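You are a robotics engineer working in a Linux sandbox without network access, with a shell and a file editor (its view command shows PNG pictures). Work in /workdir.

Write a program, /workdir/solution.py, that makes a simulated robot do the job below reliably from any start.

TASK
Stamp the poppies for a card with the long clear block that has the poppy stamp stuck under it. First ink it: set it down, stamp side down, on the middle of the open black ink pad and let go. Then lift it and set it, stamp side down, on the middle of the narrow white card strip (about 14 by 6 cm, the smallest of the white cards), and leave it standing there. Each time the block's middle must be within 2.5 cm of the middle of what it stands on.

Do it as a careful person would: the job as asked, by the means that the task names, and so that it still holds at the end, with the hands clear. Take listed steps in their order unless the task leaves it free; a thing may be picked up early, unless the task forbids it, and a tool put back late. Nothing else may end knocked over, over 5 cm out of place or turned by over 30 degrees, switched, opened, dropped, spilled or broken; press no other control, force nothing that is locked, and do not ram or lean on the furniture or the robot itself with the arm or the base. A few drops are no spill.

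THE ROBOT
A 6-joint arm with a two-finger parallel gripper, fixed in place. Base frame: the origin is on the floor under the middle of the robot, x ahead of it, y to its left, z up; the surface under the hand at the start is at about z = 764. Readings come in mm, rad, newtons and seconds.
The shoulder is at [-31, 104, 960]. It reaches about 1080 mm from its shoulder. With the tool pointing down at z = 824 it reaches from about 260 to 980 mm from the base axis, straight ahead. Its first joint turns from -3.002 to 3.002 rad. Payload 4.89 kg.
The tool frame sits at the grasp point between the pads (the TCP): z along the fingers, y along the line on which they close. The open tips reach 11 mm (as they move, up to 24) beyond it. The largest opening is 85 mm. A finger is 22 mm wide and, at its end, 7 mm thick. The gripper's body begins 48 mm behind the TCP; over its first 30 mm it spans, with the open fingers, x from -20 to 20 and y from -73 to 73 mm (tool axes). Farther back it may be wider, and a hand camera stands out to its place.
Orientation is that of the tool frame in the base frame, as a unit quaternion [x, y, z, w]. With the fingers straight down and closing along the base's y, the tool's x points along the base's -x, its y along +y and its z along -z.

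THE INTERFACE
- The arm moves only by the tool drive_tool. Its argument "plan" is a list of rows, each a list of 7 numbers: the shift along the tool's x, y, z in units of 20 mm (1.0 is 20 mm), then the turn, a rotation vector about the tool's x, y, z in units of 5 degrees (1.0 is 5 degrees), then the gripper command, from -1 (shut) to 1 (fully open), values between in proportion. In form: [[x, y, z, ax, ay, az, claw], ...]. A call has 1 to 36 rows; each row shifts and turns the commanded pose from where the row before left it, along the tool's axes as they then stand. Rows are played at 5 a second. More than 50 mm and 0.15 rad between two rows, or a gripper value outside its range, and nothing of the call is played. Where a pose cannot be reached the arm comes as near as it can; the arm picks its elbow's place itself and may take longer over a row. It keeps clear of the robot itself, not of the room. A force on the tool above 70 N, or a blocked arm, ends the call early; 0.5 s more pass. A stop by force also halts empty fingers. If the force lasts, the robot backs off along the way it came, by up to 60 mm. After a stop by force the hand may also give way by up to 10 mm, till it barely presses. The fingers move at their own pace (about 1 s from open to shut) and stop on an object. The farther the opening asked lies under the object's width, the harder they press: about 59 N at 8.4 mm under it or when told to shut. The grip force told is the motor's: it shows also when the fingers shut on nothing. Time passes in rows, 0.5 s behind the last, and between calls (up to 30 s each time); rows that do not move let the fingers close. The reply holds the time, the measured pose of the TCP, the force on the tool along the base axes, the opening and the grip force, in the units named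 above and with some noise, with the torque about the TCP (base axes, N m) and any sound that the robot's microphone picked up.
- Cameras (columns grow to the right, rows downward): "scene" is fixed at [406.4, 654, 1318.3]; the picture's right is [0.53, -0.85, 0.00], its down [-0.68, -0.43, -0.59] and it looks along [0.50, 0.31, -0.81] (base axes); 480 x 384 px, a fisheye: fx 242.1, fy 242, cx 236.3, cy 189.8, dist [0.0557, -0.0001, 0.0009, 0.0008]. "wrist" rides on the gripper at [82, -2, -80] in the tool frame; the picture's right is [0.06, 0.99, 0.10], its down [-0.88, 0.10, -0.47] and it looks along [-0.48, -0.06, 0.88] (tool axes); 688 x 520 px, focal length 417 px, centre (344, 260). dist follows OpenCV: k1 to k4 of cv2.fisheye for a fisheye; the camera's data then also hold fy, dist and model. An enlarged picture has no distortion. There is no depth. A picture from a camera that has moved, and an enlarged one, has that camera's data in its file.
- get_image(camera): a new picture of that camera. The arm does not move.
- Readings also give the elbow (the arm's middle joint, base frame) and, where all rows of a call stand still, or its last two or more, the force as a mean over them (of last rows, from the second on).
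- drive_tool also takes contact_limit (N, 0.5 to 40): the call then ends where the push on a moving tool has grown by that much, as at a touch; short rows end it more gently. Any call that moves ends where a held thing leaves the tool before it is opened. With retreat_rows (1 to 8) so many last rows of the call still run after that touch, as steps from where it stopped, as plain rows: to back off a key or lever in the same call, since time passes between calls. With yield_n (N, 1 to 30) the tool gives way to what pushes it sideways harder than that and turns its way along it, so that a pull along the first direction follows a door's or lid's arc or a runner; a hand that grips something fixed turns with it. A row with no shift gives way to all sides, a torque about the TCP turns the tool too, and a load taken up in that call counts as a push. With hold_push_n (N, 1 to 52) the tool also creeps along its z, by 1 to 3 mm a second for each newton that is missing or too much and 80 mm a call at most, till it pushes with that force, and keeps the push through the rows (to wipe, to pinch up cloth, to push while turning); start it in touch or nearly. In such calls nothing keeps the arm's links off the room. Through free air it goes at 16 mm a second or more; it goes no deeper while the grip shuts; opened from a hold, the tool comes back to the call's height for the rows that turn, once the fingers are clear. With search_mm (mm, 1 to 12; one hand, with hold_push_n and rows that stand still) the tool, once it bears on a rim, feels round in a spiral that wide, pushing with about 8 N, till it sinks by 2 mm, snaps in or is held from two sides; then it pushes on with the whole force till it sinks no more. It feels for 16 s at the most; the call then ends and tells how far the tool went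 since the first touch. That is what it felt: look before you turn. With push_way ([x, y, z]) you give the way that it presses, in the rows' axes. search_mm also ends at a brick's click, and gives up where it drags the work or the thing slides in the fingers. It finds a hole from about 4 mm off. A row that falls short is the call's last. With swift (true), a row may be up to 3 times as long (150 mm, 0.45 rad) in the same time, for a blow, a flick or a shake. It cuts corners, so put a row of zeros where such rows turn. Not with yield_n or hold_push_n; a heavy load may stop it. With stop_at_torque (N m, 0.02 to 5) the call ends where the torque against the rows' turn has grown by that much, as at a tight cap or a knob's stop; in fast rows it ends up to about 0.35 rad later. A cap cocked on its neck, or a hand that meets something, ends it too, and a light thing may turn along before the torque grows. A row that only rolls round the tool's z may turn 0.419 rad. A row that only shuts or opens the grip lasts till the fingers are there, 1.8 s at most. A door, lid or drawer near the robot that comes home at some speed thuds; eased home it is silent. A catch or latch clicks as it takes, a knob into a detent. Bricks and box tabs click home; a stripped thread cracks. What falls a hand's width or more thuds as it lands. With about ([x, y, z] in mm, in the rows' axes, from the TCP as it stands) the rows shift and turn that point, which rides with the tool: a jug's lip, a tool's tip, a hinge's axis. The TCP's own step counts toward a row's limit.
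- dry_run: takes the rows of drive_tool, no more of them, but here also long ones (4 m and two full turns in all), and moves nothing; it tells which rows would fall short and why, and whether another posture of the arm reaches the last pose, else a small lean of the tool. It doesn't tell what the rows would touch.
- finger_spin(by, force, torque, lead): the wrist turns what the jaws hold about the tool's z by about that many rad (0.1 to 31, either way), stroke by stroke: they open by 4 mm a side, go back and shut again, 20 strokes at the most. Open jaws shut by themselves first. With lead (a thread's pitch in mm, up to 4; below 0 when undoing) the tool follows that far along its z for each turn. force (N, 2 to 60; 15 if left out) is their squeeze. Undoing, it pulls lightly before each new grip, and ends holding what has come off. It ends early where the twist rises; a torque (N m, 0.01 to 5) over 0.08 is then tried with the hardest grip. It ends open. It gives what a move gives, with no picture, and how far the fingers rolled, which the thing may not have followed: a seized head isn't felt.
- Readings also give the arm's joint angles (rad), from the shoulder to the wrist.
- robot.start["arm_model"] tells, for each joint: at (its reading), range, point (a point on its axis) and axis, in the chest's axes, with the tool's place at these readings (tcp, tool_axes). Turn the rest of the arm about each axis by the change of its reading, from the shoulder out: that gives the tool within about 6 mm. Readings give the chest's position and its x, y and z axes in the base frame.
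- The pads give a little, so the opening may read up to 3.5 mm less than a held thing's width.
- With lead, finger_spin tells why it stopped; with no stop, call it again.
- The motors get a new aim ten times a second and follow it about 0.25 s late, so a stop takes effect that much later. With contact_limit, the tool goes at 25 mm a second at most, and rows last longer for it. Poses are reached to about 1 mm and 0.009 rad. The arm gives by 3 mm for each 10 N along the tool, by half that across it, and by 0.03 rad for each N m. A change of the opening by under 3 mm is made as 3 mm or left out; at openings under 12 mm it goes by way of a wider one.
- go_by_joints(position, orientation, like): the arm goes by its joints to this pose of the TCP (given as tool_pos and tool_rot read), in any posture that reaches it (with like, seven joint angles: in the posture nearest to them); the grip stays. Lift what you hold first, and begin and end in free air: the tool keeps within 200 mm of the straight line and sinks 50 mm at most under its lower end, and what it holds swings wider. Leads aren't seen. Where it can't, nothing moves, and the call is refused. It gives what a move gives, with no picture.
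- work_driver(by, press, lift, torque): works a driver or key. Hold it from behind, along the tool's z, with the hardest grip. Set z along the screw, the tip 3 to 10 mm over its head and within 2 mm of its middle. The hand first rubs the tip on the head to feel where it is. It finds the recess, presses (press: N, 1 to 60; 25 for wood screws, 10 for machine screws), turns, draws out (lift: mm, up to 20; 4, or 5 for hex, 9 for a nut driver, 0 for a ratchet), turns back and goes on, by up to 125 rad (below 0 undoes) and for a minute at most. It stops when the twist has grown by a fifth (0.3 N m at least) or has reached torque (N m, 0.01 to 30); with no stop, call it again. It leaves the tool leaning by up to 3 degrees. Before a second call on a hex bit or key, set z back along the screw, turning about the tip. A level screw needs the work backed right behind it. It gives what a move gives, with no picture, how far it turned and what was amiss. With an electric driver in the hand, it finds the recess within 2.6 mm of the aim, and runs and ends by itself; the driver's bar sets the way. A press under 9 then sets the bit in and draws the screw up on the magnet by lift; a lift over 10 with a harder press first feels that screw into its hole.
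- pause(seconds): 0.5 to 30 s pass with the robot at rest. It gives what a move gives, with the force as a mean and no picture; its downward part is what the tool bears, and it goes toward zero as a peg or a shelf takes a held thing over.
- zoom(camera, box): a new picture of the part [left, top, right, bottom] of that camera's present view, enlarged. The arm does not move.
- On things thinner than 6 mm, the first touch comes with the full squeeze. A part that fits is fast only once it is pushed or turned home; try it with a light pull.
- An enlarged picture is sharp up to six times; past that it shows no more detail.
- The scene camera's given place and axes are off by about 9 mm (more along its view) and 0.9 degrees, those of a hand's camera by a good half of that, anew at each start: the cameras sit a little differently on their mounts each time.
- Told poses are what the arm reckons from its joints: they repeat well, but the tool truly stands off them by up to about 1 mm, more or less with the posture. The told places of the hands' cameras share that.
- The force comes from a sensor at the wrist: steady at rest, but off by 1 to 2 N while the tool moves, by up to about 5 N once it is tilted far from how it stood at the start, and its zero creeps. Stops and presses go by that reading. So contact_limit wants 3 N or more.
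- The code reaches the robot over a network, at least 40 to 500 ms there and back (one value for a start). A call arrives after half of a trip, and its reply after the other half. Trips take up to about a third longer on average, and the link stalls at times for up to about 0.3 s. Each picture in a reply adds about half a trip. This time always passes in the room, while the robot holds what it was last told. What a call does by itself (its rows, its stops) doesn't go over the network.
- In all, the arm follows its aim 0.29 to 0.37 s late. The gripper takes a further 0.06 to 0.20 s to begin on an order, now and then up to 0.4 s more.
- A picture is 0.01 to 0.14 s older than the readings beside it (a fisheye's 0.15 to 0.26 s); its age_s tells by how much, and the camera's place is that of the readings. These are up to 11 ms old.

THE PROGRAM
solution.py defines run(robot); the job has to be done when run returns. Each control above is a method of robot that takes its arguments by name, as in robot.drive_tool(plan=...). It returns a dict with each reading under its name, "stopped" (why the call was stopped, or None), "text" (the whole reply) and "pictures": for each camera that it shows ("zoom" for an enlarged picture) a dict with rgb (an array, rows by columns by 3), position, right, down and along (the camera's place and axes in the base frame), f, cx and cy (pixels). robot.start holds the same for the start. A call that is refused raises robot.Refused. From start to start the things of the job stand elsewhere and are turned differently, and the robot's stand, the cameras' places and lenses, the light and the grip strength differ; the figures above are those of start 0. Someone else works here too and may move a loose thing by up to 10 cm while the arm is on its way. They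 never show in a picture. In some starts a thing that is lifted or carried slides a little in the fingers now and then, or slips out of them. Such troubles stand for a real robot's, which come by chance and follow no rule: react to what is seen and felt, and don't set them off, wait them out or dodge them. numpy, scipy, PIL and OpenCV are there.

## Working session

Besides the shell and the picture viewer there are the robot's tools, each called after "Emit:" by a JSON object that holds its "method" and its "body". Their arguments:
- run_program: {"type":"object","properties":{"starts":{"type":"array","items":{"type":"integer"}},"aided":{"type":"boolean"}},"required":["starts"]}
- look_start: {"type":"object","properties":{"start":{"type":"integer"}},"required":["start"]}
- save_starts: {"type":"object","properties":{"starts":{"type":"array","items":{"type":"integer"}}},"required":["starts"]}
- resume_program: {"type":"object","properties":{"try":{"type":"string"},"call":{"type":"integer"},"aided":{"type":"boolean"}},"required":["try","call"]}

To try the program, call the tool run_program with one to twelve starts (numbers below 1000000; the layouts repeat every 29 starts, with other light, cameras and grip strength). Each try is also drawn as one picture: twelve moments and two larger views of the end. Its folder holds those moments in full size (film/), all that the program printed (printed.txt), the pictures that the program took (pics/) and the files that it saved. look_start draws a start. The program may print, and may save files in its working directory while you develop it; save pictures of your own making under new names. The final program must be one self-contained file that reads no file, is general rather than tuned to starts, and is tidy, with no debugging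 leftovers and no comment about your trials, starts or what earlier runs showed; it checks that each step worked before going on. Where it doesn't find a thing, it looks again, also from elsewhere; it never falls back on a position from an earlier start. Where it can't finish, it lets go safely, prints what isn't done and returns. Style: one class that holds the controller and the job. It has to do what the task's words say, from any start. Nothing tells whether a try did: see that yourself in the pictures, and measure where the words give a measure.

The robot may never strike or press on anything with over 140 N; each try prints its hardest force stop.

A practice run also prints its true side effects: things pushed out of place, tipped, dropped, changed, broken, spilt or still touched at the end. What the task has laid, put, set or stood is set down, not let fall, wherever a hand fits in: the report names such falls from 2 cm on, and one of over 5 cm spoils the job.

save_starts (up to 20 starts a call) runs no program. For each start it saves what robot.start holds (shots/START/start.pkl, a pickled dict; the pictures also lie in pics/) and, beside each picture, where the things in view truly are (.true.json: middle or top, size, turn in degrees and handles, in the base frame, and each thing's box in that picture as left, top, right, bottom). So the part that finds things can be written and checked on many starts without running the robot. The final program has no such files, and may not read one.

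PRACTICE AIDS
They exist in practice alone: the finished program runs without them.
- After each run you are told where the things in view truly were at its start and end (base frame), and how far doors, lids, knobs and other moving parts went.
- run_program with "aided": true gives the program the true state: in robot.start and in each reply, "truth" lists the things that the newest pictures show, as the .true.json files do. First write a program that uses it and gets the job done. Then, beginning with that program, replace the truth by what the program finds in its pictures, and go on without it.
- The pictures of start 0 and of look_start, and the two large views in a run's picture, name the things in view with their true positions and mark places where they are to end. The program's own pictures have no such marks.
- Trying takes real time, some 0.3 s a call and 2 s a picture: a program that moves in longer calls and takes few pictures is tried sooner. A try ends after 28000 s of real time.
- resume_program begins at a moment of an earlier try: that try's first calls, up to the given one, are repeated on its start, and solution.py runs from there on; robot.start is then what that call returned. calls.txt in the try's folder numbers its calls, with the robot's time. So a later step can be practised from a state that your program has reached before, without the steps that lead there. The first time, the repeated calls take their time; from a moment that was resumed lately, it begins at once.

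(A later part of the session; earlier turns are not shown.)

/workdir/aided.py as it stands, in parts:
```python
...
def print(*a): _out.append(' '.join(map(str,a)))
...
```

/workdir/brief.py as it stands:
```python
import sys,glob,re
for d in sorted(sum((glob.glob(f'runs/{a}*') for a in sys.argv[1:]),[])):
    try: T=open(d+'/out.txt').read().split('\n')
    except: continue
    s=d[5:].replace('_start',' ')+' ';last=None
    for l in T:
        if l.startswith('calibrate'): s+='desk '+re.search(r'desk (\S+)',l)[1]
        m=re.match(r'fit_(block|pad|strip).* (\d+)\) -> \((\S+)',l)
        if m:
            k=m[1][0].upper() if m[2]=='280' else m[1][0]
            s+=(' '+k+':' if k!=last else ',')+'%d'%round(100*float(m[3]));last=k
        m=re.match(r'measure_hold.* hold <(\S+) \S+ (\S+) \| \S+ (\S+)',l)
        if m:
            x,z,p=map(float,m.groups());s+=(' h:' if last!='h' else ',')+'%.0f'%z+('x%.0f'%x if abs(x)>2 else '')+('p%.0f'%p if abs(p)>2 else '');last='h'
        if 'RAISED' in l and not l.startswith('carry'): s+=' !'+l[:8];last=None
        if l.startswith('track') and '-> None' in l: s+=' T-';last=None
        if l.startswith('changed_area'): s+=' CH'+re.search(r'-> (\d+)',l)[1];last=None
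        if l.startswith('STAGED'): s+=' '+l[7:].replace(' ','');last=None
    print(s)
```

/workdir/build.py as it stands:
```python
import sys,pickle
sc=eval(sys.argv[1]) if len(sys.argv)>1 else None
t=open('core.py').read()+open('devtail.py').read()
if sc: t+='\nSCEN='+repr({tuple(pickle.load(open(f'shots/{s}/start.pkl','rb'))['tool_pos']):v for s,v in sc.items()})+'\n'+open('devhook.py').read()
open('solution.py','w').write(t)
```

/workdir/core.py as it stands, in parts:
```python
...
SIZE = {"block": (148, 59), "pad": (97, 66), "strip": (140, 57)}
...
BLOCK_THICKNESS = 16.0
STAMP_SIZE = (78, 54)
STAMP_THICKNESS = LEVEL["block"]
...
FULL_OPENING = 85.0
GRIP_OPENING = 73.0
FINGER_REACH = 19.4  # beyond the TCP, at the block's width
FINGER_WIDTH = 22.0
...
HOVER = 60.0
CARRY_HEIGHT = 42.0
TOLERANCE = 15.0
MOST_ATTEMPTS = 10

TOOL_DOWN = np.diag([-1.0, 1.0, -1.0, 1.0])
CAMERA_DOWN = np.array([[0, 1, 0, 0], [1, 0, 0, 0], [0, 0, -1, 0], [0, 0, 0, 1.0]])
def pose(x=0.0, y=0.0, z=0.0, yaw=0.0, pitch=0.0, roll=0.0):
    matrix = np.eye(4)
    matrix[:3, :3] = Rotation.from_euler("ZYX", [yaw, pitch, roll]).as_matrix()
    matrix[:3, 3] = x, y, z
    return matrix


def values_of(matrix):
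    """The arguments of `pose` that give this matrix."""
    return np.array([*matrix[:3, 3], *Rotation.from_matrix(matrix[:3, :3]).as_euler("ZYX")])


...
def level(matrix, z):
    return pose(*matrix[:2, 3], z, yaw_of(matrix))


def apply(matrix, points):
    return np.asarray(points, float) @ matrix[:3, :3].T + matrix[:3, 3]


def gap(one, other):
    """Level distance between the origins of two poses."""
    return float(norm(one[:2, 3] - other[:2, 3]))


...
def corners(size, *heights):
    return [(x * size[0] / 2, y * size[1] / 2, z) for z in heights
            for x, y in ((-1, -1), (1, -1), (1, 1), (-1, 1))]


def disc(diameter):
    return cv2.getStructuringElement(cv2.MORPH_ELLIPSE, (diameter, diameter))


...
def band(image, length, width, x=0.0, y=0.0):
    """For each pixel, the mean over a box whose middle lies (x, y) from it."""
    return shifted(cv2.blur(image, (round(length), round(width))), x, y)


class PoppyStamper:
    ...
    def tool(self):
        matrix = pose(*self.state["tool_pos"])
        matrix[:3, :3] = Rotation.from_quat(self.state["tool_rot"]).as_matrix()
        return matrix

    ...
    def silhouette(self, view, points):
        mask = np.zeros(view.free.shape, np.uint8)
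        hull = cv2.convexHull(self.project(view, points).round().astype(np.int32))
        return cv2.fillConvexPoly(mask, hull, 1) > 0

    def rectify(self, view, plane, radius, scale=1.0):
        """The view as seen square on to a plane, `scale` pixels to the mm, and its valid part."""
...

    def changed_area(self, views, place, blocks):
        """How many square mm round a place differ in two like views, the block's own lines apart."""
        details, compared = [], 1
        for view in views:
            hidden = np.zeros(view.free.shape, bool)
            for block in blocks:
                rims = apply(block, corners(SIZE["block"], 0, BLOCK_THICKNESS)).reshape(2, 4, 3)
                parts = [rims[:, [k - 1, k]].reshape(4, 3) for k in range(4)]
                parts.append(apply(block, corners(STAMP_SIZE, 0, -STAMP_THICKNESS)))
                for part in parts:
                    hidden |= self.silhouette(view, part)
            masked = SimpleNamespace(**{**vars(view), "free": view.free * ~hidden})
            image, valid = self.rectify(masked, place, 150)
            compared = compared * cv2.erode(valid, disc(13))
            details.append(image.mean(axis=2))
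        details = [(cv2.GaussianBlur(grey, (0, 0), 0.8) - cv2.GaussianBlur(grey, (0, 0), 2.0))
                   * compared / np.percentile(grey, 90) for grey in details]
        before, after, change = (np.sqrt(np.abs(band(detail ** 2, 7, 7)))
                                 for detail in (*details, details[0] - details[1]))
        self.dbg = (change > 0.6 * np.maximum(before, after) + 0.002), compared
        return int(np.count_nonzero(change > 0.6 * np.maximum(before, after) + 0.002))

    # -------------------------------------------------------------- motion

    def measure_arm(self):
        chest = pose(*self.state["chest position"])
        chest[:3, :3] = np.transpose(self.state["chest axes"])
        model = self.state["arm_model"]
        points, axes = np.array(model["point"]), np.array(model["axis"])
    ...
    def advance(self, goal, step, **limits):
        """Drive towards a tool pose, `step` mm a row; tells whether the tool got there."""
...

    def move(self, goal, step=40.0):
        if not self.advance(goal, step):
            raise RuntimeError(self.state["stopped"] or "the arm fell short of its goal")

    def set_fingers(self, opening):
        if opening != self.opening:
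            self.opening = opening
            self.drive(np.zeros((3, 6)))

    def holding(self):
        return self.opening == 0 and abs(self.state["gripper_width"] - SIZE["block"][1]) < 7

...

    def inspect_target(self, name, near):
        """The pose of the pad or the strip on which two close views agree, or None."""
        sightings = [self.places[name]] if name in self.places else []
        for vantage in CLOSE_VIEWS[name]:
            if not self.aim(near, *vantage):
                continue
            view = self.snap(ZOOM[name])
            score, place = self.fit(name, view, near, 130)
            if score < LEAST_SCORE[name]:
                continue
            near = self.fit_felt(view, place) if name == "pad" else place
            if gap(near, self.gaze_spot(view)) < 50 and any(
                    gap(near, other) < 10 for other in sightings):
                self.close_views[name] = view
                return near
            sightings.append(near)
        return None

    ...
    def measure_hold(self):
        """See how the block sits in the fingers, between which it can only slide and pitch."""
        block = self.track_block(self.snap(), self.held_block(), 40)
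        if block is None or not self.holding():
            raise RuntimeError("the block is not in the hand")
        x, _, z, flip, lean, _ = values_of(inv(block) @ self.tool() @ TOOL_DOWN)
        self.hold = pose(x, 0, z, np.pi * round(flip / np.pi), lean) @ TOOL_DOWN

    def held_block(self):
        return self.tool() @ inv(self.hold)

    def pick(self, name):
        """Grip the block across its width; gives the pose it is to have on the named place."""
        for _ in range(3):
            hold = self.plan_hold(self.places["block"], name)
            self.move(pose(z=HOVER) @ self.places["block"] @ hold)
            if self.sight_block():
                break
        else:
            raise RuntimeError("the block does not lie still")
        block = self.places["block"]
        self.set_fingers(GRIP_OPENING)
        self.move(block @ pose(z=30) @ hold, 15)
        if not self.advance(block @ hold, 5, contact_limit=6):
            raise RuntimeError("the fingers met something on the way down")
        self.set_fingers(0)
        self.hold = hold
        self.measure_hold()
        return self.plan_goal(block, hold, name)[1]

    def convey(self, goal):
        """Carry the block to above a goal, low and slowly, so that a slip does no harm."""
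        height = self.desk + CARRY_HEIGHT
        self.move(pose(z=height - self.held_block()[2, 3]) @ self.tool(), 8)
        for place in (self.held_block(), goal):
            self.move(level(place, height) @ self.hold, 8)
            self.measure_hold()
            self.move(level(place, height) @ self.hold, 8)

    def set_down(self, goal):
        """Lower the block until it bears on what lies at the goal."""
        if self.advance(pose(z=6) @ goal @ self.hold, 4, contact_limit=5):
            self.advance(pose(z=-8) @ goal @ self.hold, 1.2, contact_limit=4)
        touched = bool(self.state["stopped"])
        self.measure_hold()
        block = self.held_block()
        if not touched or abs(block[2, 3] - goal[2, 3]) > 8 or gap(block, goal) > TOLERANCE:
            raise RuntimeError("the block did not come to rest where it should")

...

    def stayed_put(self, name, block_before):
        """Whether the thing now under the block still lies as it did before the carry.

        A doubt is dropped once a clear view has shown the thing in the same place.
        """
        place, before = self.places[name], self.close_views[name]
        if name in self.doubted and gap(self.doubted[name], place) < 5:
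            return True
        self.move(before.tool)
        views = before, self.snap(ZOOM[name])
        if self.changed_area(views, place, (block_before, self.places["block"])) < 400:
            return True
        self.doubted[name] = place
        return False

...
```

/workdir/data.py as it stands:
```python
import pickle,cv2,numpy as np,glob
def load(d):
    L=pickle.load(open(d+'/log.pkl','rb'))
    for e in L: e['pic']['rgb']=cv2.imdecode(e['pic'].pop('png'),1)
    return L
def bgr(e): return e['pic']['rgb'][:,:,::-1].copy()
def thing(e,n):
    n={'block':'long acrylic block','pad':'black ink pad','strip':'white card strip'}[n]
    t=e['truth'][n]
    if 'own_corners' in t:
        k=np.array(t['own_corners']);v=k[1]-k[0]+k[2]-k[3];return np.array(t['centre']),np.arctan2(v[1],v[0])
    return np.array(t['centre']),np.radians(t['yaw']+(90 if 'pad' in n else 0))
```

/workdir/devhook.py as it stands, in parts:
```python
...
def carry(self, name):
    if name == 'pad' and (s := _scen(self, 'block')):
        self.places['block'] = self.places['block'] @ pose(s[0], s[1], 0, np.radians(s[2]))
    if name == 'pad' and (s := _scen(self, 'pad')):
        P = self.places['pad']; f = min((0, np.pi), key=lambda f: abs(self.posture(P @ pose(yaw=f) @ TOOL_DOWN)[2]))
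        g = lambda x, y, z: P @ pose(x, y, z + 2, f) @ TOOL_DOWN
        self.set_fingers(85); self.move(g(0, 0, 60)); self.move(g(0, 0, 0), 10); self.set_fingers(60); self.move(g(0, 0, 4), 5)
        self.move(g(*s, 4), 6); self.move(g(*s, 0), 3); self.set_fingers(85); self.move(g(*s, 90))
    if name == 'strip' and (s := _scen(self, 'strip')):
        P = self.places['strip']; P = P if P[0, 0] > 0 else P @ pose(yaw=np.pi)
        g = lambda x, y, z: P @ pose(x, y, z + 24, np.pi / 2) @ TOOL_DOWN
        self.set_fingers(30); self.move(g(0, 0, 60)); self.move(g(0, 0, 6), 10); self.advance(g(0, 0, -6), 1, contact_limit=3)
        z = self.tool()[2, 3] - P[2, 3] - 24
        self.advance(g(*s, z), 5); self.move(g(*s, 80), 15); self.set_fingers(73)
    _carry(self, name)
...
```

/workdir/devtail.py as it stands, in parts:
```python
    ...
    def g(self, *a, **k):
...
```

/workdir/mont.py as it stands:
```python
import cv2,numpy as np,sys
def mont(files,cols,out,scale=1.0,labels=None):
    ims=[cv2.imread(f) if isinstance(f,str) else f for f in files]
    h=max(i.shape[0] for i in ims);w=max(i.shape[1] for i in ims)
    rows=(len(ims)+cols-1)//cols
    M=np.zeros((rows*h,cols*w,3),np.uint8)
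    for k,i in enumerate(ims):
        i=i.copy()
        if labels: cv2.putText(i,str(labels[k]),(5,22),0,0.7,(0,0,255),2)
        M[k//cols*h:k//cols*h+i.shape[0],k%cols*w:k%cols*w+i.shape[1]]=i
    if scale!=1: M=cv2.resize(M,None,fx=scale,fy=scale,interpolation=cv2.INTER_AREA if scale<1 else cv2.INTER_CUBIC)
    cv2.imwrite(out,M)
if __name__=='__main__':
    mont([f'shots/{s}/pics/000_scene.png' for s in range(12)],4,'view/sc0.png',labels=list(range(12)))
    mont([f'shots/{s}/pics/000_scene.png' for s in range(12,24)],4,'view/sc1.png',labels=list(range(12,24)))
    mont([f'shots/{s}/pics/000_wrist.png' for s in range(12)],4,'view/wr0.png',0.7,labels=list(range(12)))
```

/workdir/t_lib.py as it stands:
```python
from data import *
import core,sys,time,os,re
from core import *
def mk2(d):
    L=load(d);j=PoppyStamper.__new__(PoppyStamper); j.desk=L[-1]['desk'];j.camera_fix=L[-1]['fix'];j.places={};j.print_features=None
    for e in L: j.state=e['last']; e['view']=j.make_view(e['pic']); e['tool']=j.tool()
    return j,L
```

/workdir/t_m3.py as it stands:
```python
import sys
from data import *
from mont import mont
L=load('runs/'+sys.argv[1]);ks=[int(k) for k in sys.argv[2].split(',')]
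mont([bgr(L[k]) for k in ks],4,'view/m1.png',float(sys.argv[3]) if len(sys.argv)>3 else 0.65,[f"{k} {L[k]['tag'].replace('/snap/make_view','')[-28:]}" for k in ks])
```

Emit:
{"method": "run_program", "body": {"starts": [7,9,10,12,14,17,19]}}

```text
start 7: the program ran to its end; ended at 154 s after 73 calls; force stops 0; side effects: none; picture: runs/010_start7/film.png
truly, at the start (base frame, mm): long acrylic block middle [557.0, 406.0, 762.0], turned -35.0 degrees; black ink pad middle [336.0, 576.0, 763.0], turned 58.0 degrees; white card strip middle [322.0, 748.0, 756.0], its own corners [[251.0, 773.0, 756.0], [355.0, 680.0, 756.0], [393.0, 722.0, 756.0], [289.0, 816.0, 757.0]], 100% lying open; grid paper middle [310.0, 737.0, 754.0], its own corners [[55.0, 771.0, 754.0], [383.0, 490.0, 754.0], [565.0, 702.0, 754.0], [237.0, 983.0, 754.0]], 100% lying open; folded white card base middle [303.0, 767.0, 755.0], its own corners [[217.0, 773.0, 756.0], [322.0, 682.0, 756.0], [322.0, 682.0, 754.0], [217.0, 773.0, 754.0]], 52% lying open; black cutting mat middle [354.0, 781.0, 752.0], turned -41.0 degrees; poppy field cling stamp middle [557.0, 404.0, 753.0], turned 145.0 degrees; black ink pad lid middle [652.0, 582.0, 757.0], turned -39.0 degrees
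truly, at the end (base frame, mm): long acrylic block middle [324.0, 747.0, 767.0], turned -41.0 degrees; black ink pad middle [337.0, 576.0, 763.0], turned 58.0 degrees; white card strip middle [322.0, 748.0, 755.0], its own corners [[251.0, 773.0, 756.0], [355.0, 680.0, 755.0], [393.0, 723.0, 756.0], [289.0, 816.0, 757.0]], 100% lying open; grid paper middle [310.0, 737.0, 754.0], its own corners [[55.0, 771.0, 754.0], [383.0, 490.0, 754.0], [565.0, 702.0, 754.0], [237.0, 983.0, 754.0]], 100% lying open; poppy field cling stamp middle [323.0, 745.0, 757.0], turned 139.0 degrees; folded white card base middle [303.0, 767.0, 755.0], its own corners [[217.0, 773.0, 756.0], [323.0, 682.0, 756.0], [322.0, 682.0, 754.0], [217.0, 773.0, 754.0]], 52% lying open; black cutting mat middle [354.0, 781.0, 752.0], turned -41.0 degrees; dragonfly cling stamp middle [202.0, 842.0, 758.0], turned -30.0 degrees
truly, parts that move: stamp cleaner spray trigger turns from 0 (shut) to 20 (open) degrees: -0 at the start, -0 to -0 on the way, -0 at the end; poppy stamp case lid turns from 0 (shut) to 184 (open) degrees: -0 at the start, -0 to -0 on the way, -0 at the end
Done: the stamp was inked and stands on the middle of the strip.

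start 9: the program ran to its end; ended at 350 s after 174 calls; force stops 0; side effects: none; picture: runs/010_start9/film.png
truly, at the start (base frame, mm): long acrylic block middle [709.0, 380.0, 774.0], turned -44.0 degrees; black ink pad middle [601.0, 613.0, 775.0], turned -71.0 degrees; white card strip middle [536.0, 756.0, 768.0], its own corners [[470.0, 793.0, 768.0], [557.0, 684.0, 768.0], [602.0, 719.0, 768.0], [515.0, 829.0, 768.0]], 100% lying open; grid paper middle [522.0, 748.0, 766.0], its own corners [[276.0, 825.0, 766.0], [552.0, 492.0, 766.0], [767.0, 670.0, 766.0], [492.0, 1003.0, 766.0]], 100% lying open; folded white card base middle [520.0, 778.0, 767.0], its own corners [[436.0, 799.0, 767.0], [525.0, 692.0, 767.0], [525.0, 692.0, 766.0], [436.0, 799.0, 766.0]], 52% lying open
truly, at the end (base frame, mm): long acrylic block middle [536.0, 758.0, 779.0], turned -52.0 degrees; black ink pad middle [600.0, 613.0, 775.0], turned -70.0 degrees; white card strip middle [535.0, 758.0, 767.0], its own corners [[469.0, 794.0, 768.0], [556.0, 685.0, 768.0], [601.0, 721.0, 768.0], [513.0, 830.0, 768.0]], 100% lying open; grid paper middle [522.0, 748.0, 766.0], its own corners [[276.0, 825.0, 766.0], [552.0, 492.0, 766.0], [767.0, 670.0, 766.0], [492.0, 1003.0, 766.0]], 100% lying open; poppy field cling stamp middle [536.0, 757.0, 769.0], turned 128.0 degrees; folded white card base middle [520.0, 778.0, 767.0], its own corners [[436.0, 799.0, 767.0], [525.0, 692.0, 768.0], [525.0, 692.0, 766.0], [436.0, 799.0, 766.0]], 52% lying open; black cutting mat middle [573.0, 784.0, 764.0], turned -50.0 degrees; dragonfly cling stamp middle [433.0, 870.0, 769.0], turned -39.0 degrees
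truly, parts that move: stamp cleaner spray trigger turns from 0 (shut) to 20 (open) degrees: -0 at the start, -0 to -0 on the way, -0 at the end; poppy stamp case lid turns from 0 (shut) to 184 (open) degrees: -0 at the start, -0 to -0 on the way, -0 at the end
Setback: the pad has been moved
Setback: a goal is out of reach
Setback: the strip has been moved
Done: the stamp was inked and stands on the middle of the strip.

start 10: the program ran to its end; ended at 602 s after 314 calls; force stops 0; side effects: none; picture: runs/010_start10/film.png
truly, at the start (base frame, mm): long acrylic block middle [706.0, 379.0, 771.0], turned -42.0 degrees; black ink pad middle [482.0, 605.0, 772.0], turned 67.0 degrees; white card strip middle [520.0, 749.0, 764.0], its own corners [[453.0, 784.0, 765.0], [543.0, 677.0, 764.0], [587.0, 714.0, 765.0], [496.0, 821.0, 765.0]], 100% lying open; poppy field cling stamp middle [706.0, 377.0, 761.0], turned 138.0 degrees; stamp cleaner spray trigger middle [880.0, 113.0, 940.0], turned to -0.0 degrees (shut 0.0, open 20.0)
truly, at the end (base frame, mm): long acrylic block middle [505.0, 768.0, 776.0], turned -50.0 degrees; black ink pad middle [464.0, 615.0, 772.0], turned 66.0 degrees; white card strip middle [504.0, 768.0, 764.0], its own corners [[437.0, 802.0, 765.0], [527.0, 696.0, 764.0], [571.0, 733.0, 765.0], [480.0, 839.0, 765.0]], 100% lying open; grid paper middle [506.0, 740.0, 762.0], its own corners [[258.0, 809.0, 762.0], [544.0, 485.0, 762.0], [753.0, 671.0, 762.0], [467.0, 994.0, 762.0]], 100% lying open; poppy field cling stamp middle [505.0, 767.0, 766.0], turned 130.0 degrees; folded white card base middle [503.0, 771.0, 763.0], its own corners [[418.0, 789.0, 764.0], [510.0, 684.0, 764.0], [510.0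, 684.0, 763.0], [418.0, 789.0, 763.0]], 52% lying open; black cutting mat middle [555.0, 778.0, 761.0], turned -49.0 degrees; dragonfly cling stamp middle [413.0, 860.0, 766.0], turned -38.0 degrees; poppy stamp case lid middle [418.0, 933.0, 776.0], turned to -0.0 degrees (shut 0.0, open 184.0); poppy stamp case middle [415.0, 935.0, 769.0], turned -38.0 degrees
truly, parts that move: stamp cleaner spray trigger turns from 0 (shut) to 20 (open) degrees: -0 at the start, -0 to -0 on the way, -0 at the end; poppy stamp case lid turns from 0 (shut) to 184 (open) degrees: -0 at the start, -0 to -0 on the way, -0 at the end
Setback: the arm fell short of its goal
Setback: the arm fell short of its goal
Setback: the pad has been moved
Setback: stopped in row 6: the held thing left the tool; the commanded pose is now the measured one
Setback: the strip has been moved
Setback: the strip has been moved
Setback: stopped in row 13: the held thing left the tool; the commanded pose is now the measured one
Setback: stopped in row 6: the held thing left the tool; the commanded pose is now the measured one
Setback: stopped in row 6: the held thing left the tool; the commanded pose is now the measured one
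Done: the stamp was inked and stands on the middle of the strip.

start 12: the program ran to its end; ended at 420 s after 201 calls; force stops 0; side effects: pad black was pushed out of place; picture: runs/010_start12/film.png
truly, at the start (base frame, mm): long acrylic block middle [749.0, 246.0, 762.0], turned -42.0 degrees; black ink pad middle [551.0, 437.0, 763.0], turned -155.0 degrees; white card strip middle [561.0, 615.0, 756.0], its own corners [[494.0, 650.0, 756.0], [585.0, 544.0, 756.0], [629.0, 581.0, 756.0], [538.0, 687.0, 756.0]], 100% lying open; grid paper middle [548.0, 606.0, 754.0], its own corners [[300.0, 674.0, 754.0], [588.0, 352.0, 754.0], [796.0, 538.0, 754.0], [508.0, 860.0, 754.0]], 100% lying open; dragonfly cling stamp middle [455.0, 725.0, 757.0], turned -37.0 degrees; folded white card base middle [545.0, 636.0, 755.0], its own corners [[460.0, 654.0, 755.0], [553.0, 550.0, 755.0], [553.0, 550.0, 754.0], [460.0, 654.0, 754.0]], 52% lying open; poppy stamp case lid middle [459.0, 799.0, 768.0], turned to -0.0 degrees (shut 0.0, open 184.0); black cutting mat middle [597.0, 644.0, 752.0], turned -48.0 degrees; poppy stamp case middle [457.0, 800.0, 760.0], turned -37.0 degrees
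truly, at the end (base frame, mm): long acrylic block middle [562.0, 615.0, 767.0], turned -49.0 degrees; black ink pad middle [486.0, 407.0, 762.0], turned -154.0 degrees; white card strip middle [561.0, 615.0, 755.0], its own corners [[494.0, 649.0, 756.0], [585.0, 543.0, 755.0], [628.0, 580.0, 756.0], [537.0, 686.0, 757.0]], 100% lying open; poppy field cling stamp middle [561.0, 614.0, 757.0], turned 131.0 degrees; grid paper middle [547.0, 606.0, 754.0], its own corners [[299.0, 674.0, 754.0], [587.0, 352.0, 754.0], [795.0, 537.0, 754.0], [508.0, 860.0, 754.0]], 100% lying open; folded white card base middle [545.0, 636.0, 755.0], its own corners [[460.0, 654.0, 755.0], [553.0, 550.0, 756.0], [553.0, 550.0, 754.0], [460.0, 654.0, 754.0]], 52% lying open; black cutting mat middle [597.0, 644.0, 752.0], turned -48.0 degrees; dragonfly cling stamp middle [454.0, 725.0, 757.0], turned -37.0 degrees; poppy stamp case lid middle [459.0, 798.0, 768.0], turned to -0.0 degrees (shut 0.0, open 184.0); poppy stamp case middle [457.0, 800.0, 760.0], turned -37.0 degrees
truly, parts that move: poppy stamp case lid turns from 0 (shut) to 184 (open) degrees: -0 at the start, -0 to -0 on the way, -0 at the end
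Setback: stopped in row 7: the held thing left the tool; the commanded pose is now the measured one
Setback: stopped in row 7: the held thing left the tool; the commanded pose is now the measured one
Setback: the pad has been moved
Setback: the strip has been moved
Done: the stamp was inked and stands on the middle of the strip.

start 14: the program ran to its end; ended at 444 s after 216 calls; force stops 1, the hardest at 70 N; side effects: none; picture: runs/010_start14/film.png
truly, at the start (base frame, mm): long acrylic block middle [698.0, 402.0, 781.0], turned -38.0 degrees; black ink pad middle [513.0, 553.0, 781.0], turned -10.0 degrees; white card strip middle [487.0, 759.0, 774.0], its own corners [[418.0, 789.0, 775.0], [516.0, 689.0, 774.0], [557.0, 729.0, 774.0], [459.0, 829.0, 775.0]], 100% lying open
truly, at the end (base frame, mm): long acrylic block middle [489.0, 759.0, 785.0], turned -46.0 degrees; black ink pad middle [512.0, 553.0, 781.0], turned -10.0 degrees; white card strip middle [487.0, 759.0, 774.0], its own corners [[418.0, 789.0, 774.0], [516.0, 689.0, 774.0], [557.0, 729.0, 774.0], [459.0, 829.0, 775.0]], 100% lying open; grid paper middle [474.0, 749.0, 772.0], its own corners [[222.0, 800.0, 772.0], [530.0, 498.0, 772.0], [726.0, 697.0, 772.0], [418.0, 1000.0, 772.0]], 100% lying open; poppy field cling stamp middle [489.0, 757.0, 775.0], turned 134.0 degrees; folded white card base middle [470.0, 779.0, 773.0], its own corners [[384.0, 791.0, 774.0], [483.0, 693.0, 774.0], [483.0, 693.0, 773.0], [384.0, 791.0, 773.0]], 52% lying open; black cutting mat middle [521.0, 790.0, 770.0], turned -45.0 degrees; dragonfly cling stamp middle [374.0, 861.0, 776.0], turned -34.0 degrees
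truly, parts that move: stamp cleaner spray trigger turns from 0 (shut) to 20 (open) degrees: -0 at the start, -0 to -0 on the way, -0 at the end; poppy stamp case lid turns from 0 (shut) to 184 (open) degrees: -0 at the start, -0 to -0 on the way, -0 at the end
Setback: stopped in row 26: the force on the tool passed its limit at 70 N (the readings are from after the stop); the commanded pose is now the measured one
Setback: the pad has been moved
Setback: stopped in row 10: the held thing left the tool; the commanded pose is now the measured one
Setback: the strip has been moved
Done: the stamp was inked and stands on the middle of the strip.

start 17: the program ran to its end; ended at 514 s after 263 calls; force stops 0; side effects: none; picture: runs/010_start17/film.png
truly, at the start (base frame, mm): long acrylic block middle [732.0, 255.0, 768.0], turned -44.0 degrees; black ink pad middle [523.0, 480.0, 769.0], turned -145.0 degrees; white card strip middle [560.0, 632.0, 762.0], its own corners [[494.0, 669.0, 762.0], [581.0, 559.0, 762.0], [626.0, 595.0, 762.0], [539.0, 704.0, 762.0]], 100% lying open; grid paper middle [546.0, 623.0, 760.0], its own corners [[301.0, 701.0, 760.0], [575.0, 368.0, 760.0], [791.0, 545.0, 760.0], [517.0, 879.0, 760.0]], 100% lying open; folded white card base middle [545.0, 654.0, 761.0], its own corners [[461.0, 675.0, 761.0], [549.0, 567.0, 761.0], [549.0, 567.0, 760.0], [461.0, 675.0, 760.0]], 52% lying open; dragonfly cling stamp middle [458.0, 746.0, 763.0], turned -40.0 degrees
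truly, at the end (base frame, mm): long acrylic block middle [559.0, 597.0, 773.0], turned -51.0 degrees; black ink pad middle [525.0, 479.0, 769.0], turned -145.0 degrees; white card strip middle [560.0, 598.0, 761.0], its own corners [[493.0, 633.0, 762.0], [582.0, 526.0, 760.0], [626.0, 562.0, 761.0], [537.0, 670.0, 763.0]], 100% lying open; poppy field cling stamp middle [559.0, 596.0, 763.0], turned 129.0 degrees; grid paper middle [546.0, 623.0, 760.0], its own corners [[301.0, 701.0, 760.0], [575.0, 368.0, 760.0], [791.0, 545.0, 760.0], [517.0, 879.0, 760.0]], 100% lying open; folded white card base middle [545.0, 653.0, 761.0], its own corners [[461.0, 675.0, 761.0], [549.0, 567.0, 761.0], [549.0, 567.0, 760.0], [461.0, 675.0, 760.0]], 52% lying open; black cutting mat middle [597.0, 659.0, 758.0], turned -51.0 degrees; dragonfly cling stamp middle [458.0, 746.0, 763.0], turned -40.0 degrees
truly, parts that move: poppy stamp case lid turns from 0 (shut) to 184 (open) degrees: -0 at the start, -0 to -0 on the way, -0 at the end; stamp cleaner spray trigger turns from 0 (shut) to 20 (open) degrees: -0 at the start, -0 to -0 on the way, -0 at the end
Setback: staged drop
Setback: the pad has been moved
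Setback: the strip has been moved
Setback: the strip has been moved
Done: the stamp was inked and stands on the middle of the strip.

start 19: the program ran to its end; ended at 432 s after 200 calls; force stops 0; side effects: none; picture: runs/010_start19/film.png
truly, at the start (base frame, mm): long acrylic block middle [830.0, 280.0, 765.0], turned -43.0 degrees; black ink pad middle [715.0, 437.0, 766.0], turned -2.0 degrees; white card strip middle [646.0, 651.0, 759.0], its own corners [[579.0, 686.0, 759.0], [669.0, 580.0, 759.0], [713.0, 616.0, 759.0], [623.0, 723.0, 759.0]], 100% lying open
truly, at the end (base frame, mm): long acrylic block middle [648.0, 651.0, 770.0], turned -50.0 degrees; black ink pad middle [717.0, 438.0, 766.0], turned -2.0 degrees; white card strip middle [646.0, 652.0, 758.0], its own corners [[580.0, 688.0, 759.0], [668.0, 579.0, 758.0], [713.0, 616.0, 759.0], [624.0, 724.0, 760.0]], 100% lying open; grid paper middle [632.0, 642.0, 757.0], its own corners [[385.0, 712.0, 757.0], [670.0, 388.0, 757.0], [880.0, 573.0, 757.0], [594.0, 897.0, 757.0]], 100% lying open; poppy field cling stamp middle [647.0, 650.0, 760.0], turned 130.0 degrees; folded white card base middle [630.0, 673.0, 758.0], its own corners [[545.0, 692.0, 758.0], [637.0, 586.0, 759.0], [637.0, 586.0, 757.0], [545.0, 692.0, 757.0]], 52% lying open; black cutting mat middle [682.0, 680.0, 755.0], turned -49.0 degrees; dragonfly cling stamp middle [540.0, 762.0, 760.0], turned -38.0 degrees; poppy stamp case lid middle [545.0, 836.0, 771.0], turned to -0.0 degrees (shut 0.0, open 184.0)
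truly, parts that move: poppy stamp case lid turns from 0 (shut) to 184 (open) degrees: -0 at the start, -0 to -0 on the way, -0 at the end; stamp cleaner spray trigger turns from 0 (shut) to 20 (open) degrees: -0 at the start, -0 to -0 on the way, -0 at the end
Setback: the pad has been moved
Setback: the strip has been moved
Setback: stopped in row 16: the held thing left the tool; the commanded pose is now the measured one
Done: the stamp was inked and stands on the middle of the strip.
```

```bash
cd /workdir && python brief.py 010
```

```text
010 10 desk 759.8 s:90,91 P:83,70,90,81,41,36 p:85,88 B:17,18,12,25,18,37 b:33 p:88 ('pad',28,0) p:83,83 h:19,26,26,26 CH4424 h:19,19,22,21 p:82 h:19 p:82 h:19,19,19,19 s:89 ('strip',-35,0) h:18,19,18,18 CH2335 p:82 h:19,19,24,23 s:85,85 h:19,19,19,19 CH1044 p:80 h:19,18,19,18,18,18 p:82 h:18 p:81 h:19 p:82 h:19,19,19,19 s:77 h:18,19,18,19
010 12 desk 750.7 s:85,90 P:29,36,91,84,80,86 p:84,87 B:14,16,14,12,13,34 b:34 p:87 ('pad',0,70) h:18 p:79,73 h:18 p:80 h:19,19,22,21 CH426 h:19,19,22,22 p:80 h:19,19,19,19 s:87 h:18,19,24,24 CH2360 p:79 h:19,19,26,25 s:81 h:18,18,27,27
010 14 desk 769.1 s:86,89 P:91,73,77,89,82,67 p:88,85 B:13,15,16,31,27,33 b:31 p:87 h:18 ('drop','pad',0,38,0) h:18,19,19,19,19 p:87 h:20,23,23,23 CH2703 h:19,18,18,18 p:87 h:18,19 p:87 h:19,19,22,22 s:84 h:18,19,25,25 CH1765 p:90 h:19,19,19,18 s:78 h:18,18,22,22
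010 17 desk 757.4 s:93,92 P:41,39,89,87,86,90 p:88,84 B:14,17,17,13,12,37 b:33 p:88 h:18 ('drop','pad',20,-30,40) h:19,19,19,19,19,19 p:89 h:19,20,20,20 CH676 h:19,19,19,19 p:89 h:18,18,18,19 s:92 ('strip',30,-25) h:19,20,20,19 CH4626 p:88 h:18,18,18,18 s:89,89 h:19,19,19,19 CH1113 p:87 h:19,19,19,19 s:84 h:19,19,19,19
010 19 desk 754.4 s:90,91 P:34,40,62,61,91,89 p:88,79 B:13,15,11,12,11,23 b:31 p:87 h:19,19,19,19 CH1975 h:18,18,21,22 p:87 h:19,19,22,22 s:89 h:19,18,19,18 CH1903 p:90 h:19,19,18,18,18,18 p:88 h:19,18,24,24 s:81 h:19,19,19,19
010 7 desk 751.1 s:82,90 P:76,43,90,73,41,27 p:78,84 B:13,12,29,35,17,29 b:31 p:83 h:19,19,26,25 CH361 s:81 h:19,19,22,22 CH237
010 9 desk 762.9 s:87,89 P:51,67,91,92,90,42 p:93,93 B:14,15,11,33,29,35 b:31 p:93 ('block',70,60,25) h:18,18,18,18 CH4180 h:18,19,19,19 p:93 h:19,19,19,19 s:87 ('strip',0,45) !advance( s:88 h:19,19,19,19 CH1041 p:93 h:18,18,18,18 s:80 h:18,18,18,18
```

```bash
cd /workdir && grep -A14 STAGED runs/010_start14/out.txt | grep -v '^view\|^track' | cut -c1-230; grep -B1 -A1 'False' runs/010_start10/out.txt | grep adv | head -5 | cut -c1-200; cat > t_ch.py <<'E'
from t_lib import *
from mont import mont
def pairs(pat):
    for d in sorted(glob.glob(pat)):
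        j,L=mk2(d)
        for k,e in enumerate(L):
            if 'stayed_put' in e['tag']:
                b=[x for x in L[:k] if 'inspect_target' in x['tag']][-1]
                n=min(('pad','strip'),key=lambda n:gap(e['places'][n],e['places']['block']))
                yield d[14:]+n[0]+str(k),j,b,e,n
if __name__=='__main__':
    ims=[];lab=[]
    for t,j,b,e,n in pairs('runs/010*'):
        a=j.changed_area((b['view'],e['view']),e['places'][n],(b['places']['block'],e['places']['block']))
        print(t,a,np.round(values_of(inv(b['tool'])@e['tool'])*[1,1,1,57,57,57],1))
        if t[:2] in sys.argv[1].split(',') and len(ims)<18:
            A,B=(j.rectify(x['view'],e['places'][n],150)[0][:,:,::-1].astype(np.uint8) for x in(b,e))
            D=np.clip(128+3*(A.astype(int)-B),0,255).astype(np.uint8);D[j.dbg[1]==0]=0;D[j.dbg[0],2]=255
            ims+=[A,B,D];lab+=[t,'',a]
    mont(ims,6,'view/m1.png',1,lab)
E
python t_ch.py 9p,9s,19,17
```

```text
STAGED ('drop', 'pad', 0, 38, 0)
advance(<698.4 402.2 829.1 | -38.6 0.3 -0.1> 8) -> True at <698.4 402.2 829.2 | -38.6 0.3 -0.1> F[0.1, 0.2, -2.1] w58.9 g90.9 t79.5  [0.0s]
advance(<698.4 402.2 829.1 | -38.6 0.3 0.0> 8) -> True at <698.4 402.2 829.2 | -38.6 0.3 -0.1> F[0.2, 0.2, -2.2] w58.9 g90.3 t81.0  [0.0s]
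measure_hold() -> None hold <0.4 0.0 18.2 | -180.0 0.3 0.0> block <698.7 401.9 811.0 | 141.4 0.0 0.1> [0.1s]
advance(<698.3 402.2 829.4 | -38.6 0.3 0.0> 8) -> True at <698.3 402.2 829.7 | -38.5 0.0 0.4> F[0.7, 0.2, -2.3] w58.9 g90.3 t83.0  [0.0s]
advance(<475.0 560.1 829.4 | 80.0 0.3 0.0> 8) -> False at <550.2 507.5 831.2 | 40.2 0.3 -0.0> F[1.0, 0.0, -0.2] w35.1 g1.2 t88.7 stopped in row 26: the force on the tool passed its limit at 70 N (the readings are from after the st
carry(pad) RAISED RuntimeError('stopped in row 26: the force on the tool passed its limit at 70 N (the readings are from after the stop); the commanded pose is now the measured one')
set_fingers(73.00) -> None at <550.0 507.4 831.0 | 40.2 0.3 0.1> F[-0.1, 0.0, -0.3] w72.9 g0.1 t91.3  [0.0s]
advance(<550.0 507.4 891.0 | 40.2 0.3 0.1> 15) -> True at <549.6 506.8 891.6 | 40.2 0.3 0.1> F[0.0, -0.3, -0.5] w72.9 g0.1 t93.6  [0.0s]
advance(<505.3 449.1 1154.2 | 44.4 6.6 -1.9> 40.00) -> True at <504.8 449.0 1153.5 | 44.1 6.6 -2.2> F[0.3, 0.2, -0.7] w72.9 g0.2 t96.4  [0.0s]
find(block) -> None [0.3s]
advance(<457.2 578.6 1153.9 | 55.1 14.7 4.1> 40.00) -> True at <457.4 578.5 1153.1 | 54.8 14.6 3.8> F[-0.4, -1.1, 0.0] w85.0 g0.0 t57.1  [0.0s]
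advance(<457.0 616.9 786.8 | -23.5 0.0 0.0> 6) -> True at <458.5 616.4 789.9 | -23.5 -0.2 0.3> F[1.9, -1.3, 7.2] w58.5 g1.0 t69.8  [0.0s]
advance(<457.0 616.9 782.8 | -23.5 0.0 0.0> 3) -> False at <458.0 617.1 789.5 | -23.0 -0.1 0.1> F[3.2, -3.7, 18.7] w58.9 g5.4 t71.5  [0.0s]
advance(<457.6 617.4 850.0 | -23.0 -0.1 0.1> 15) -> False at <455.8 617.1 839.2 | -23.0 -0.1 0.1> F[0.1, -0.4, -0.3] w73.3 g0.0 t76.2  [0.0s]
advance(<457.2 578.5 1153.9 | 55.0 14.7 4.1> 40.00) -> True at <457.7 578.7 1153.3 | 54.7 14.5 3.8> F[0.0, -0.9, -0.1] w73.3 g0.1 t84.8  [0.0s]
10p22 4424 [-0.1 -0.5  0.2 -0.4 -0.2  0.2]
10s48 2335 [ 0.5  0.  -0.2 -0.  -0.1  0.1]
10s65 1044 [-0.6  0.2 -0.3 -0.1  0.2  0. ]
12p28 426 [-0.2  0.3  0.1  0.3 -0.2  0.1]
12s50 2360 [ 0.1 -0.7  0.4 -0.1  0.2 -0.2]
14p30 2703 [ 0.4 -0.1  0.2 -0.   0.1 -0.2]
14s57 1765 [ 0.8  0.1 -0.1  0.3 -0.1  0.2]
17p31 676 [-0.6  0.1  0.3  0.  -0.1  0.1]
17s53 4626 [-0.2 -0.5  0.4  0.1  0.1 -0. ]
17s70 1113 [ 0.4  0.3  0.8 -0.1  0.2  0.1]
19p19 1975 [ 0.4 -0.5 -0.3 -0.3  0.  -0.2]
19s41 1903 [ 0.3 -0.  -1.3 -0.1  0.1 -0.1]
7p19 361 [-0.5  1.  -0.5 -0.1 -0.2 -0. ]
7s27 237 [-0.1  0.4 -0.7 -0.   0.2  0. ]
9p20 4180 [-0.6  0.2 -0.2  0.4 -0.3 -0. ]
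9s44 1041 [-0.4  0.   0.5 -0.1  0.  -0.2]
```

View /workdir/view/m1.png

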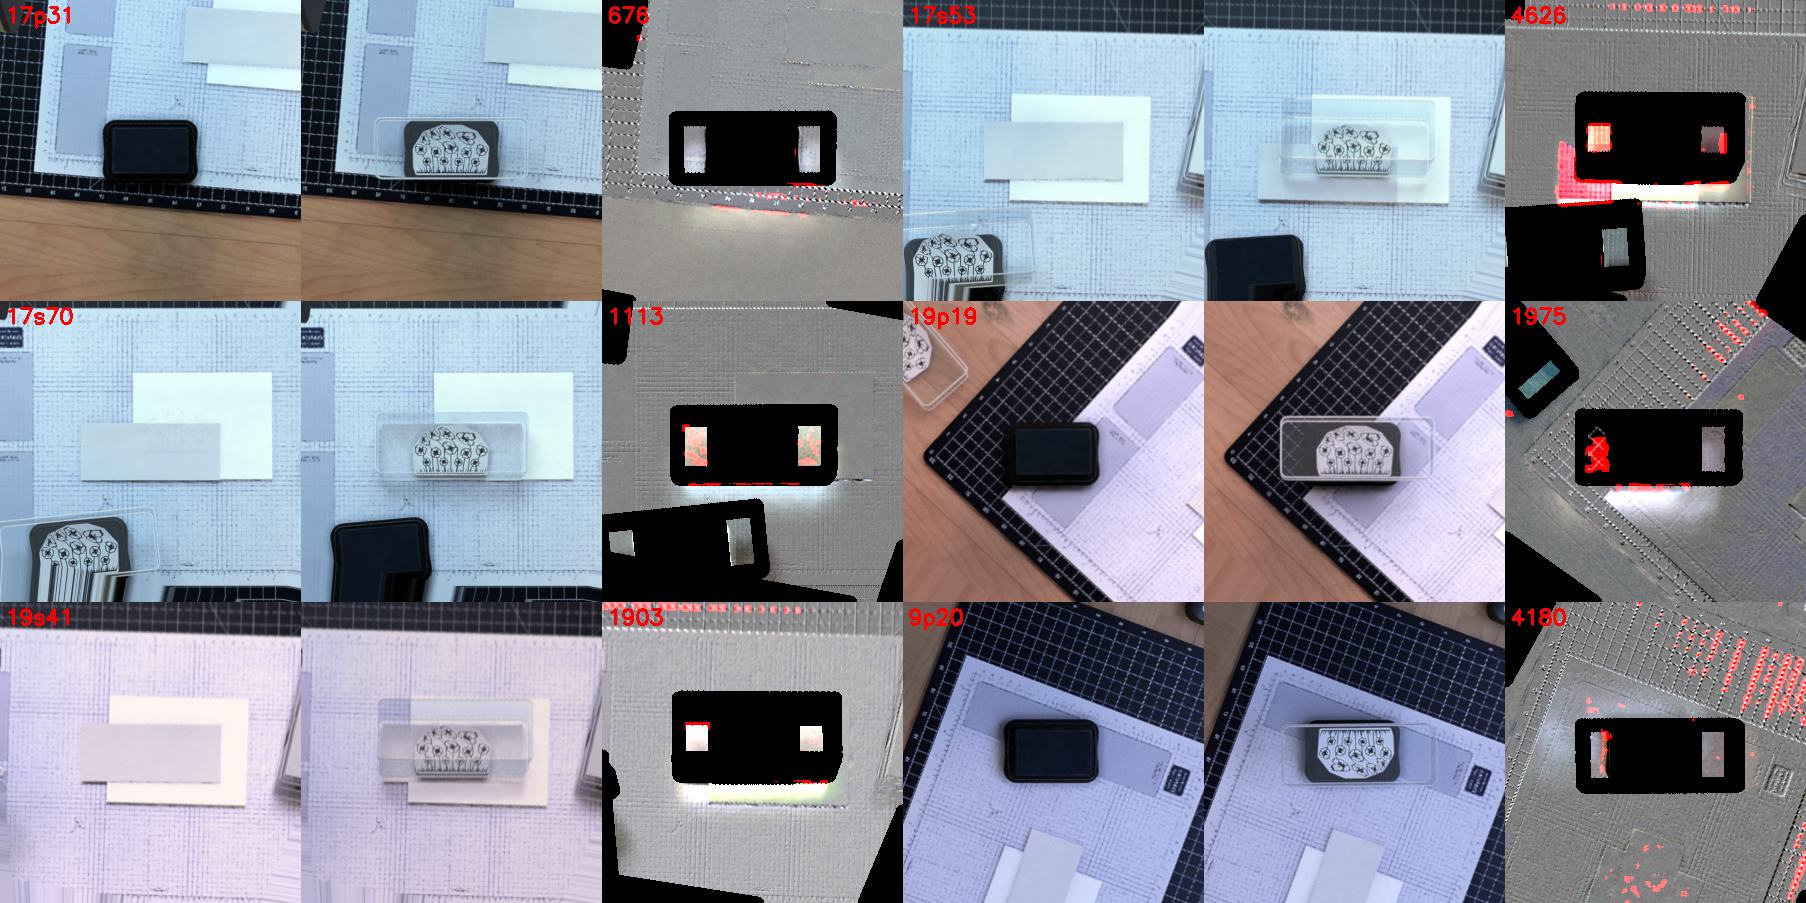

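```bash
cd /workdir && python - <<'E'
s=open('core.py').read()
i=s.index("    def changed_area");k=s.index("    # ---",i)
s=s[:i]+'''    def changed_area(self, views, place, blocks):
        """The square mm round a place that went plain, patterned, black or white between two views.

        The views are from the same spot. The rims and stamp of the block are left out.
        """
        shades, textures, compared = [], [], 1
        for view in views:
            free = view.free.copy()
            for block in blocks:
                rims = apply(block, corners(SIZE["block"], 0, BLOCK_THICKNESS)).reshape(2, 4, 3)
                stamp = apply(block, corners(STAMP_SIZE, 0, -STAMP_THICKNESS))
                for part in (stamp, *(rims[:, [k - 1, k]].reshape(4, 3) for k in range(4))):
                    free[self.silhouette(view, part)] = 0
            image, valid = self.rectify(SimpleNamespace(**{**vars(view), "free": free}), place, 135)
            compared = compared * cv2.erode(valid, disc(13))
            shade = image.mean(axis=2) / np.percentile(image, 95)
            detail = cv2.GaussianBlur(shade, (0, 0), 0.8) - cv2.GaussianBlur(shade, (0, 0), 1.6)
            shades.append(band(shade, 5, 5))
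            textures.append(detail ** 2)
        weight = compared.astype(np.float32)
        textures = [np.sqrt(np.abs(band(texture * weight, 11, 11)) / (band(weight, 11, 11) + 0.01))
                    for texture in textures]
        changed = ((np.maximum(*textures) > K[0] * np.minimum(*textures) + K[1])
                   | (np.abs(shades[0] - shades[1]) > 0.5))
        self.dbg = changed & (compared > 0), compared
        return int(np.count_nonzero(changed * compared))

'''+s[k:]
s=s.replace("MOST_ATTEMPTS = 10\n","MOST_ATTEMPTS = 10\nK = [3, 0.001]\n")
open('core.py','w').write(s)
E
cat > t_ch2.py <<'E'
from t_ch import *
for t,j,b,e,n in pairs('runs/'+sys.argv[1]+'*'):
    r=[]
    for k in [(2,.001),(2.5,.0005),(3,.0005),(3,.001),(4,.0005)]:
        core.K[:]=k;r.append(j.changed_area((b['view'],e['view']),e['places'][n],(b['places']['block'],e['places']['block'])))
    print(t,r)
E
python t_ch2.py 010; grep -A22 STAGED runs/010_start14/out.txt | grep 'track.*140' | cut -c1-200;  python t_m3.py 010_start14 15,16,17,18 0.5
```

```text
10p22 [722, 261, 26, 5, 0]
10s48 [1186, 1234, 998, 833, 698]
10s65 [926, 919, 894, 811, 619]
12p28 [162, 21, 0, 0, 0]
12s50 [1104, 1066, 774, 442, 265]
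14p30 [580, 247, 51, 33, 0]
14s57 [0, 0, 0, 0, 0]
17p31 [17, 0, 0, 0, 0]
17s53 [2111, 2033, 1790, 1627, 1442]
17s70 [1083, 1058, 966, 885, 801]
19p19 [1230, 904, 335, 253, 0]
19s41 [439, 338, 205, 188, 133]
7p19 [34, 0, 0, 0, 0]
7s27 [110, 282, 194, 62, 115]
9p20 [376, 125, 10, 5, 0]
9s44 [190, 186, 116, 100, 42]
track_block(v16 <550.3 507.7 779.6 | -139.8 0.0 0.0> 140) -> <552.7 502.4 783.3 | -141.2 -0.2 -17.1> [0.3s]
```

View /workdir/view/m1.png

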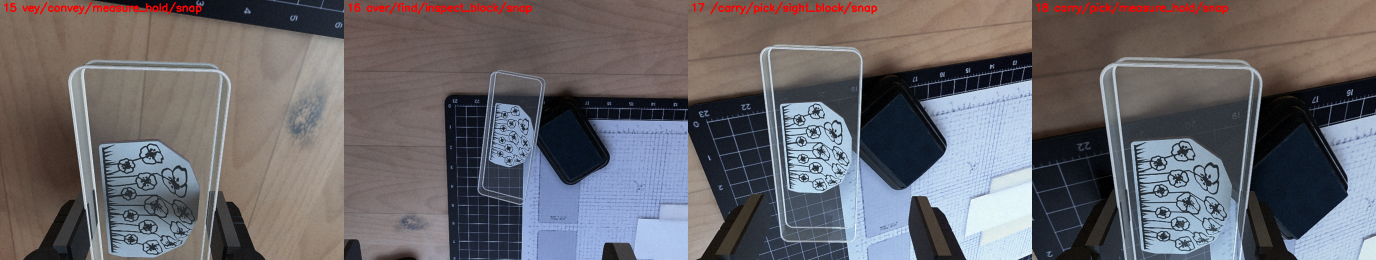

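```bash
cd /workdir && python - <<'E'
s=open('core.py').read()
def rep(a,b,new):
    global s
    i=s.index(a);k=s.index(b,i) if b else len(s);s=s[:i]+new+s[k:]
def sub(a,b):
    global s
    assert s.count(a)==1,(a,s.count(a)); s=s.replace(a,b)
rep("    def changed_area","    # ---",'''    def changed_area(self, views, place, blocks):
        """The square mm round a place that differ in texture or shade between two like views.

        What the block hides in either of its poses is left out.
        """
        shades, compared = [], np.float32(1)
        for view in views:
            masked = SimpleNamespace(**{**vars(view), "free": view.free.copy()})
            for block in blocks:
                body = apply(block, corners(SIZE["block"], -STAMP_THICKNESS, BLOCK_THICKNESS))
                masked.free[self.silhouette(view, body)] = 0
            image, valid = self.rectify(masked, place, 135)
            compared = compared * cv2.erode(valid, disc(11)).astype(np.float32)
            shades.append(image.mean(axis=2) / np.percentile(image, 95))
        textures = []
        for shade in shades:
            detail = cv2.GaussianBlur(shade, (0, 0), 0.8) - cv2.GaussianBlur(shade, (0, 0), 1.6)
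            energy = band(compared * detail ** 2, 11, 11) / (band(compared, 11, 11) + 0.01)
            textures.append(np.sqrt(np.abs(energy)))
        changed = ((np.maximum(*textures) > K[0] * np.minimum(*textures) + K[1])
                   | (np.abs(band(shades[0] - shades[1], 5, 5)) > 0.5))
        self.dbg = changed & (compared > 0), compared
        return np.count_nonzero(changed * compared)

''')
sub("CARRY_HEIGHT = 42.0","CARRY_HEIGHT = 51.0")
sub("GRIP_OPENING = 73.0\n","CLEAR_OPENING = 73.0\nTIGHT_OPENING = 46.0\n")
s=s.replace("GRIP_OPENING","CLEAR_OPENING")
sub("self.opening == 0 and","self.opening == TIGHT_OPENING and")
sub("self.set_fingers(0)","self.set_fingers(TIGHT_OPENING)")
rep("    def move(self","    def set_fingers",'''    def move(self, goal, step=40.0, **limits):
        if not self.advance(goal, step, **limits):
            raise RuntimeError(self.state["stopped"] or "the arm fell short of its goal")

''')
rep("    def convey","    def set_down",'''    def convey(self, goal):
        """Carry the block to above a goal, low and slowly, so that a slip does no harm."""
        height = self.desk + CARRY_HEIGHT
        self.move(pose(z=height - self.held_block()[2, 3]) @ self.tool(), 8)
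        self.measure_hold()
        for place in (self.held_block(), goal):
            self.move(level(place, height) @ self.hold, 10, contact_limit=8)
        self.measure_hold()
        self.move(level(goal, height) @ self.hold, 10, contact_limit=8)

''')
open('core.py','w').write(s)
h=open('devhook.py').read()
h=h.replace("self.move(g(0, 0, 4), 5)","self.move(g(0, 0, 12), 5)").replace("self.move(g(*s, 4), 6); self.move(g(*s, 0), 3); self.set_fingers(85); self.move(g(*s, 90))","self.advance(g(*s, 12), 6); self.advance(g(*s, -2), 3, contact_limit=4); self.set_fingers(85); self.advance(g(*s, 90), 15)").replace("z + 2, f)","z + 6, f)")
h=h.replace("z + 24, np.pi / 2)","z + 24, np.pi / 2, -0.2)")
open('devhook.py','w').write(h)
E
python t_ch2.py 010; python build.py "{20:[('pad',30,0)],15:[('pad',0,-18),('strip',0,40)],14:[('drop','pad',0,38,0)],18:[('pad',40,20),('strip',40,0)]}"
```

```text
10p22 [np.int64(692), np.int64(248), np.int64(26), np.int64(5), np.int64(0)]
10s48 [np.int64(512), np.int64(562), np.int64(352), np.int64(212), np.int64(168)]
10s65 [np.int64(841), np.int64(831), np.int64(807), np.int64(727), np.int64(562)]
12p28 [np.int64(14), np.int64(0), np.int64(0), np.int64(0), np.int64(0)]
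12s50 [np.int64(0), np.int64(0), np.int64(0), np.int64(0), np.int64(0)]
14p30 [np.int64(0), np.int64(0), np.int64(0), np.int64(0), np.int64(0)]
14s57 [np.int64(0), np.int64(0), np.int64(0), np.int64(0), np.int64(0)]
17p31 [np.int64(17), np.int64(0), np.int64(0), np.int64(0), np.int64(0)]
17s53 [np.int64(1429), np.int64(1331), np.int64(1166), np.int64(1078), np.int64(873)]
17s70 [np.int64(0), np.int64(0), np.int64(0), np.int64(0), np.int64(0)]
19p19 [np.int64(322), np.int64(218), np.int64(40), np.int64(18), np.int64(0)]
19s41 [np.int64(60), np.int64(64), np.int64(11), np.int64(2), np.int64(0)]
7p19 [np.int64(11), np.int64(0), np.int64(0), np.int64(0), np.int64(0)]
7s27 [np.int64(105), np.int64(252), np.int64(202), np.int64(62), np.int64(114)]
9p20 [np.int64(11), np.int64(0), np.int64(0), np.int64(0), np.int64(0)]
9s44 [np.int64(0), np.int64(0), np.int64(0), np.int64(0), np.int64(0)]
```

```bash
cd /workdir && python t_ch.py 10,7s >/dev/null
```

```text
Traceback (most recent call last):
  File "/workdir/t_ch.py", line 18, in <module>
    D=np.clip(128+3*(A.astype(int)-B),0,255).astype(np.uint8);D[j.dbg[1]==0]=0;D[j.dbg[0],2]=255
                                                              ~^^^^^^^^^^^^^
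IndexError: boolean index did not match indexed array along axis 0; size of axis is 301 but size of corresponding boolean axis is 271
```

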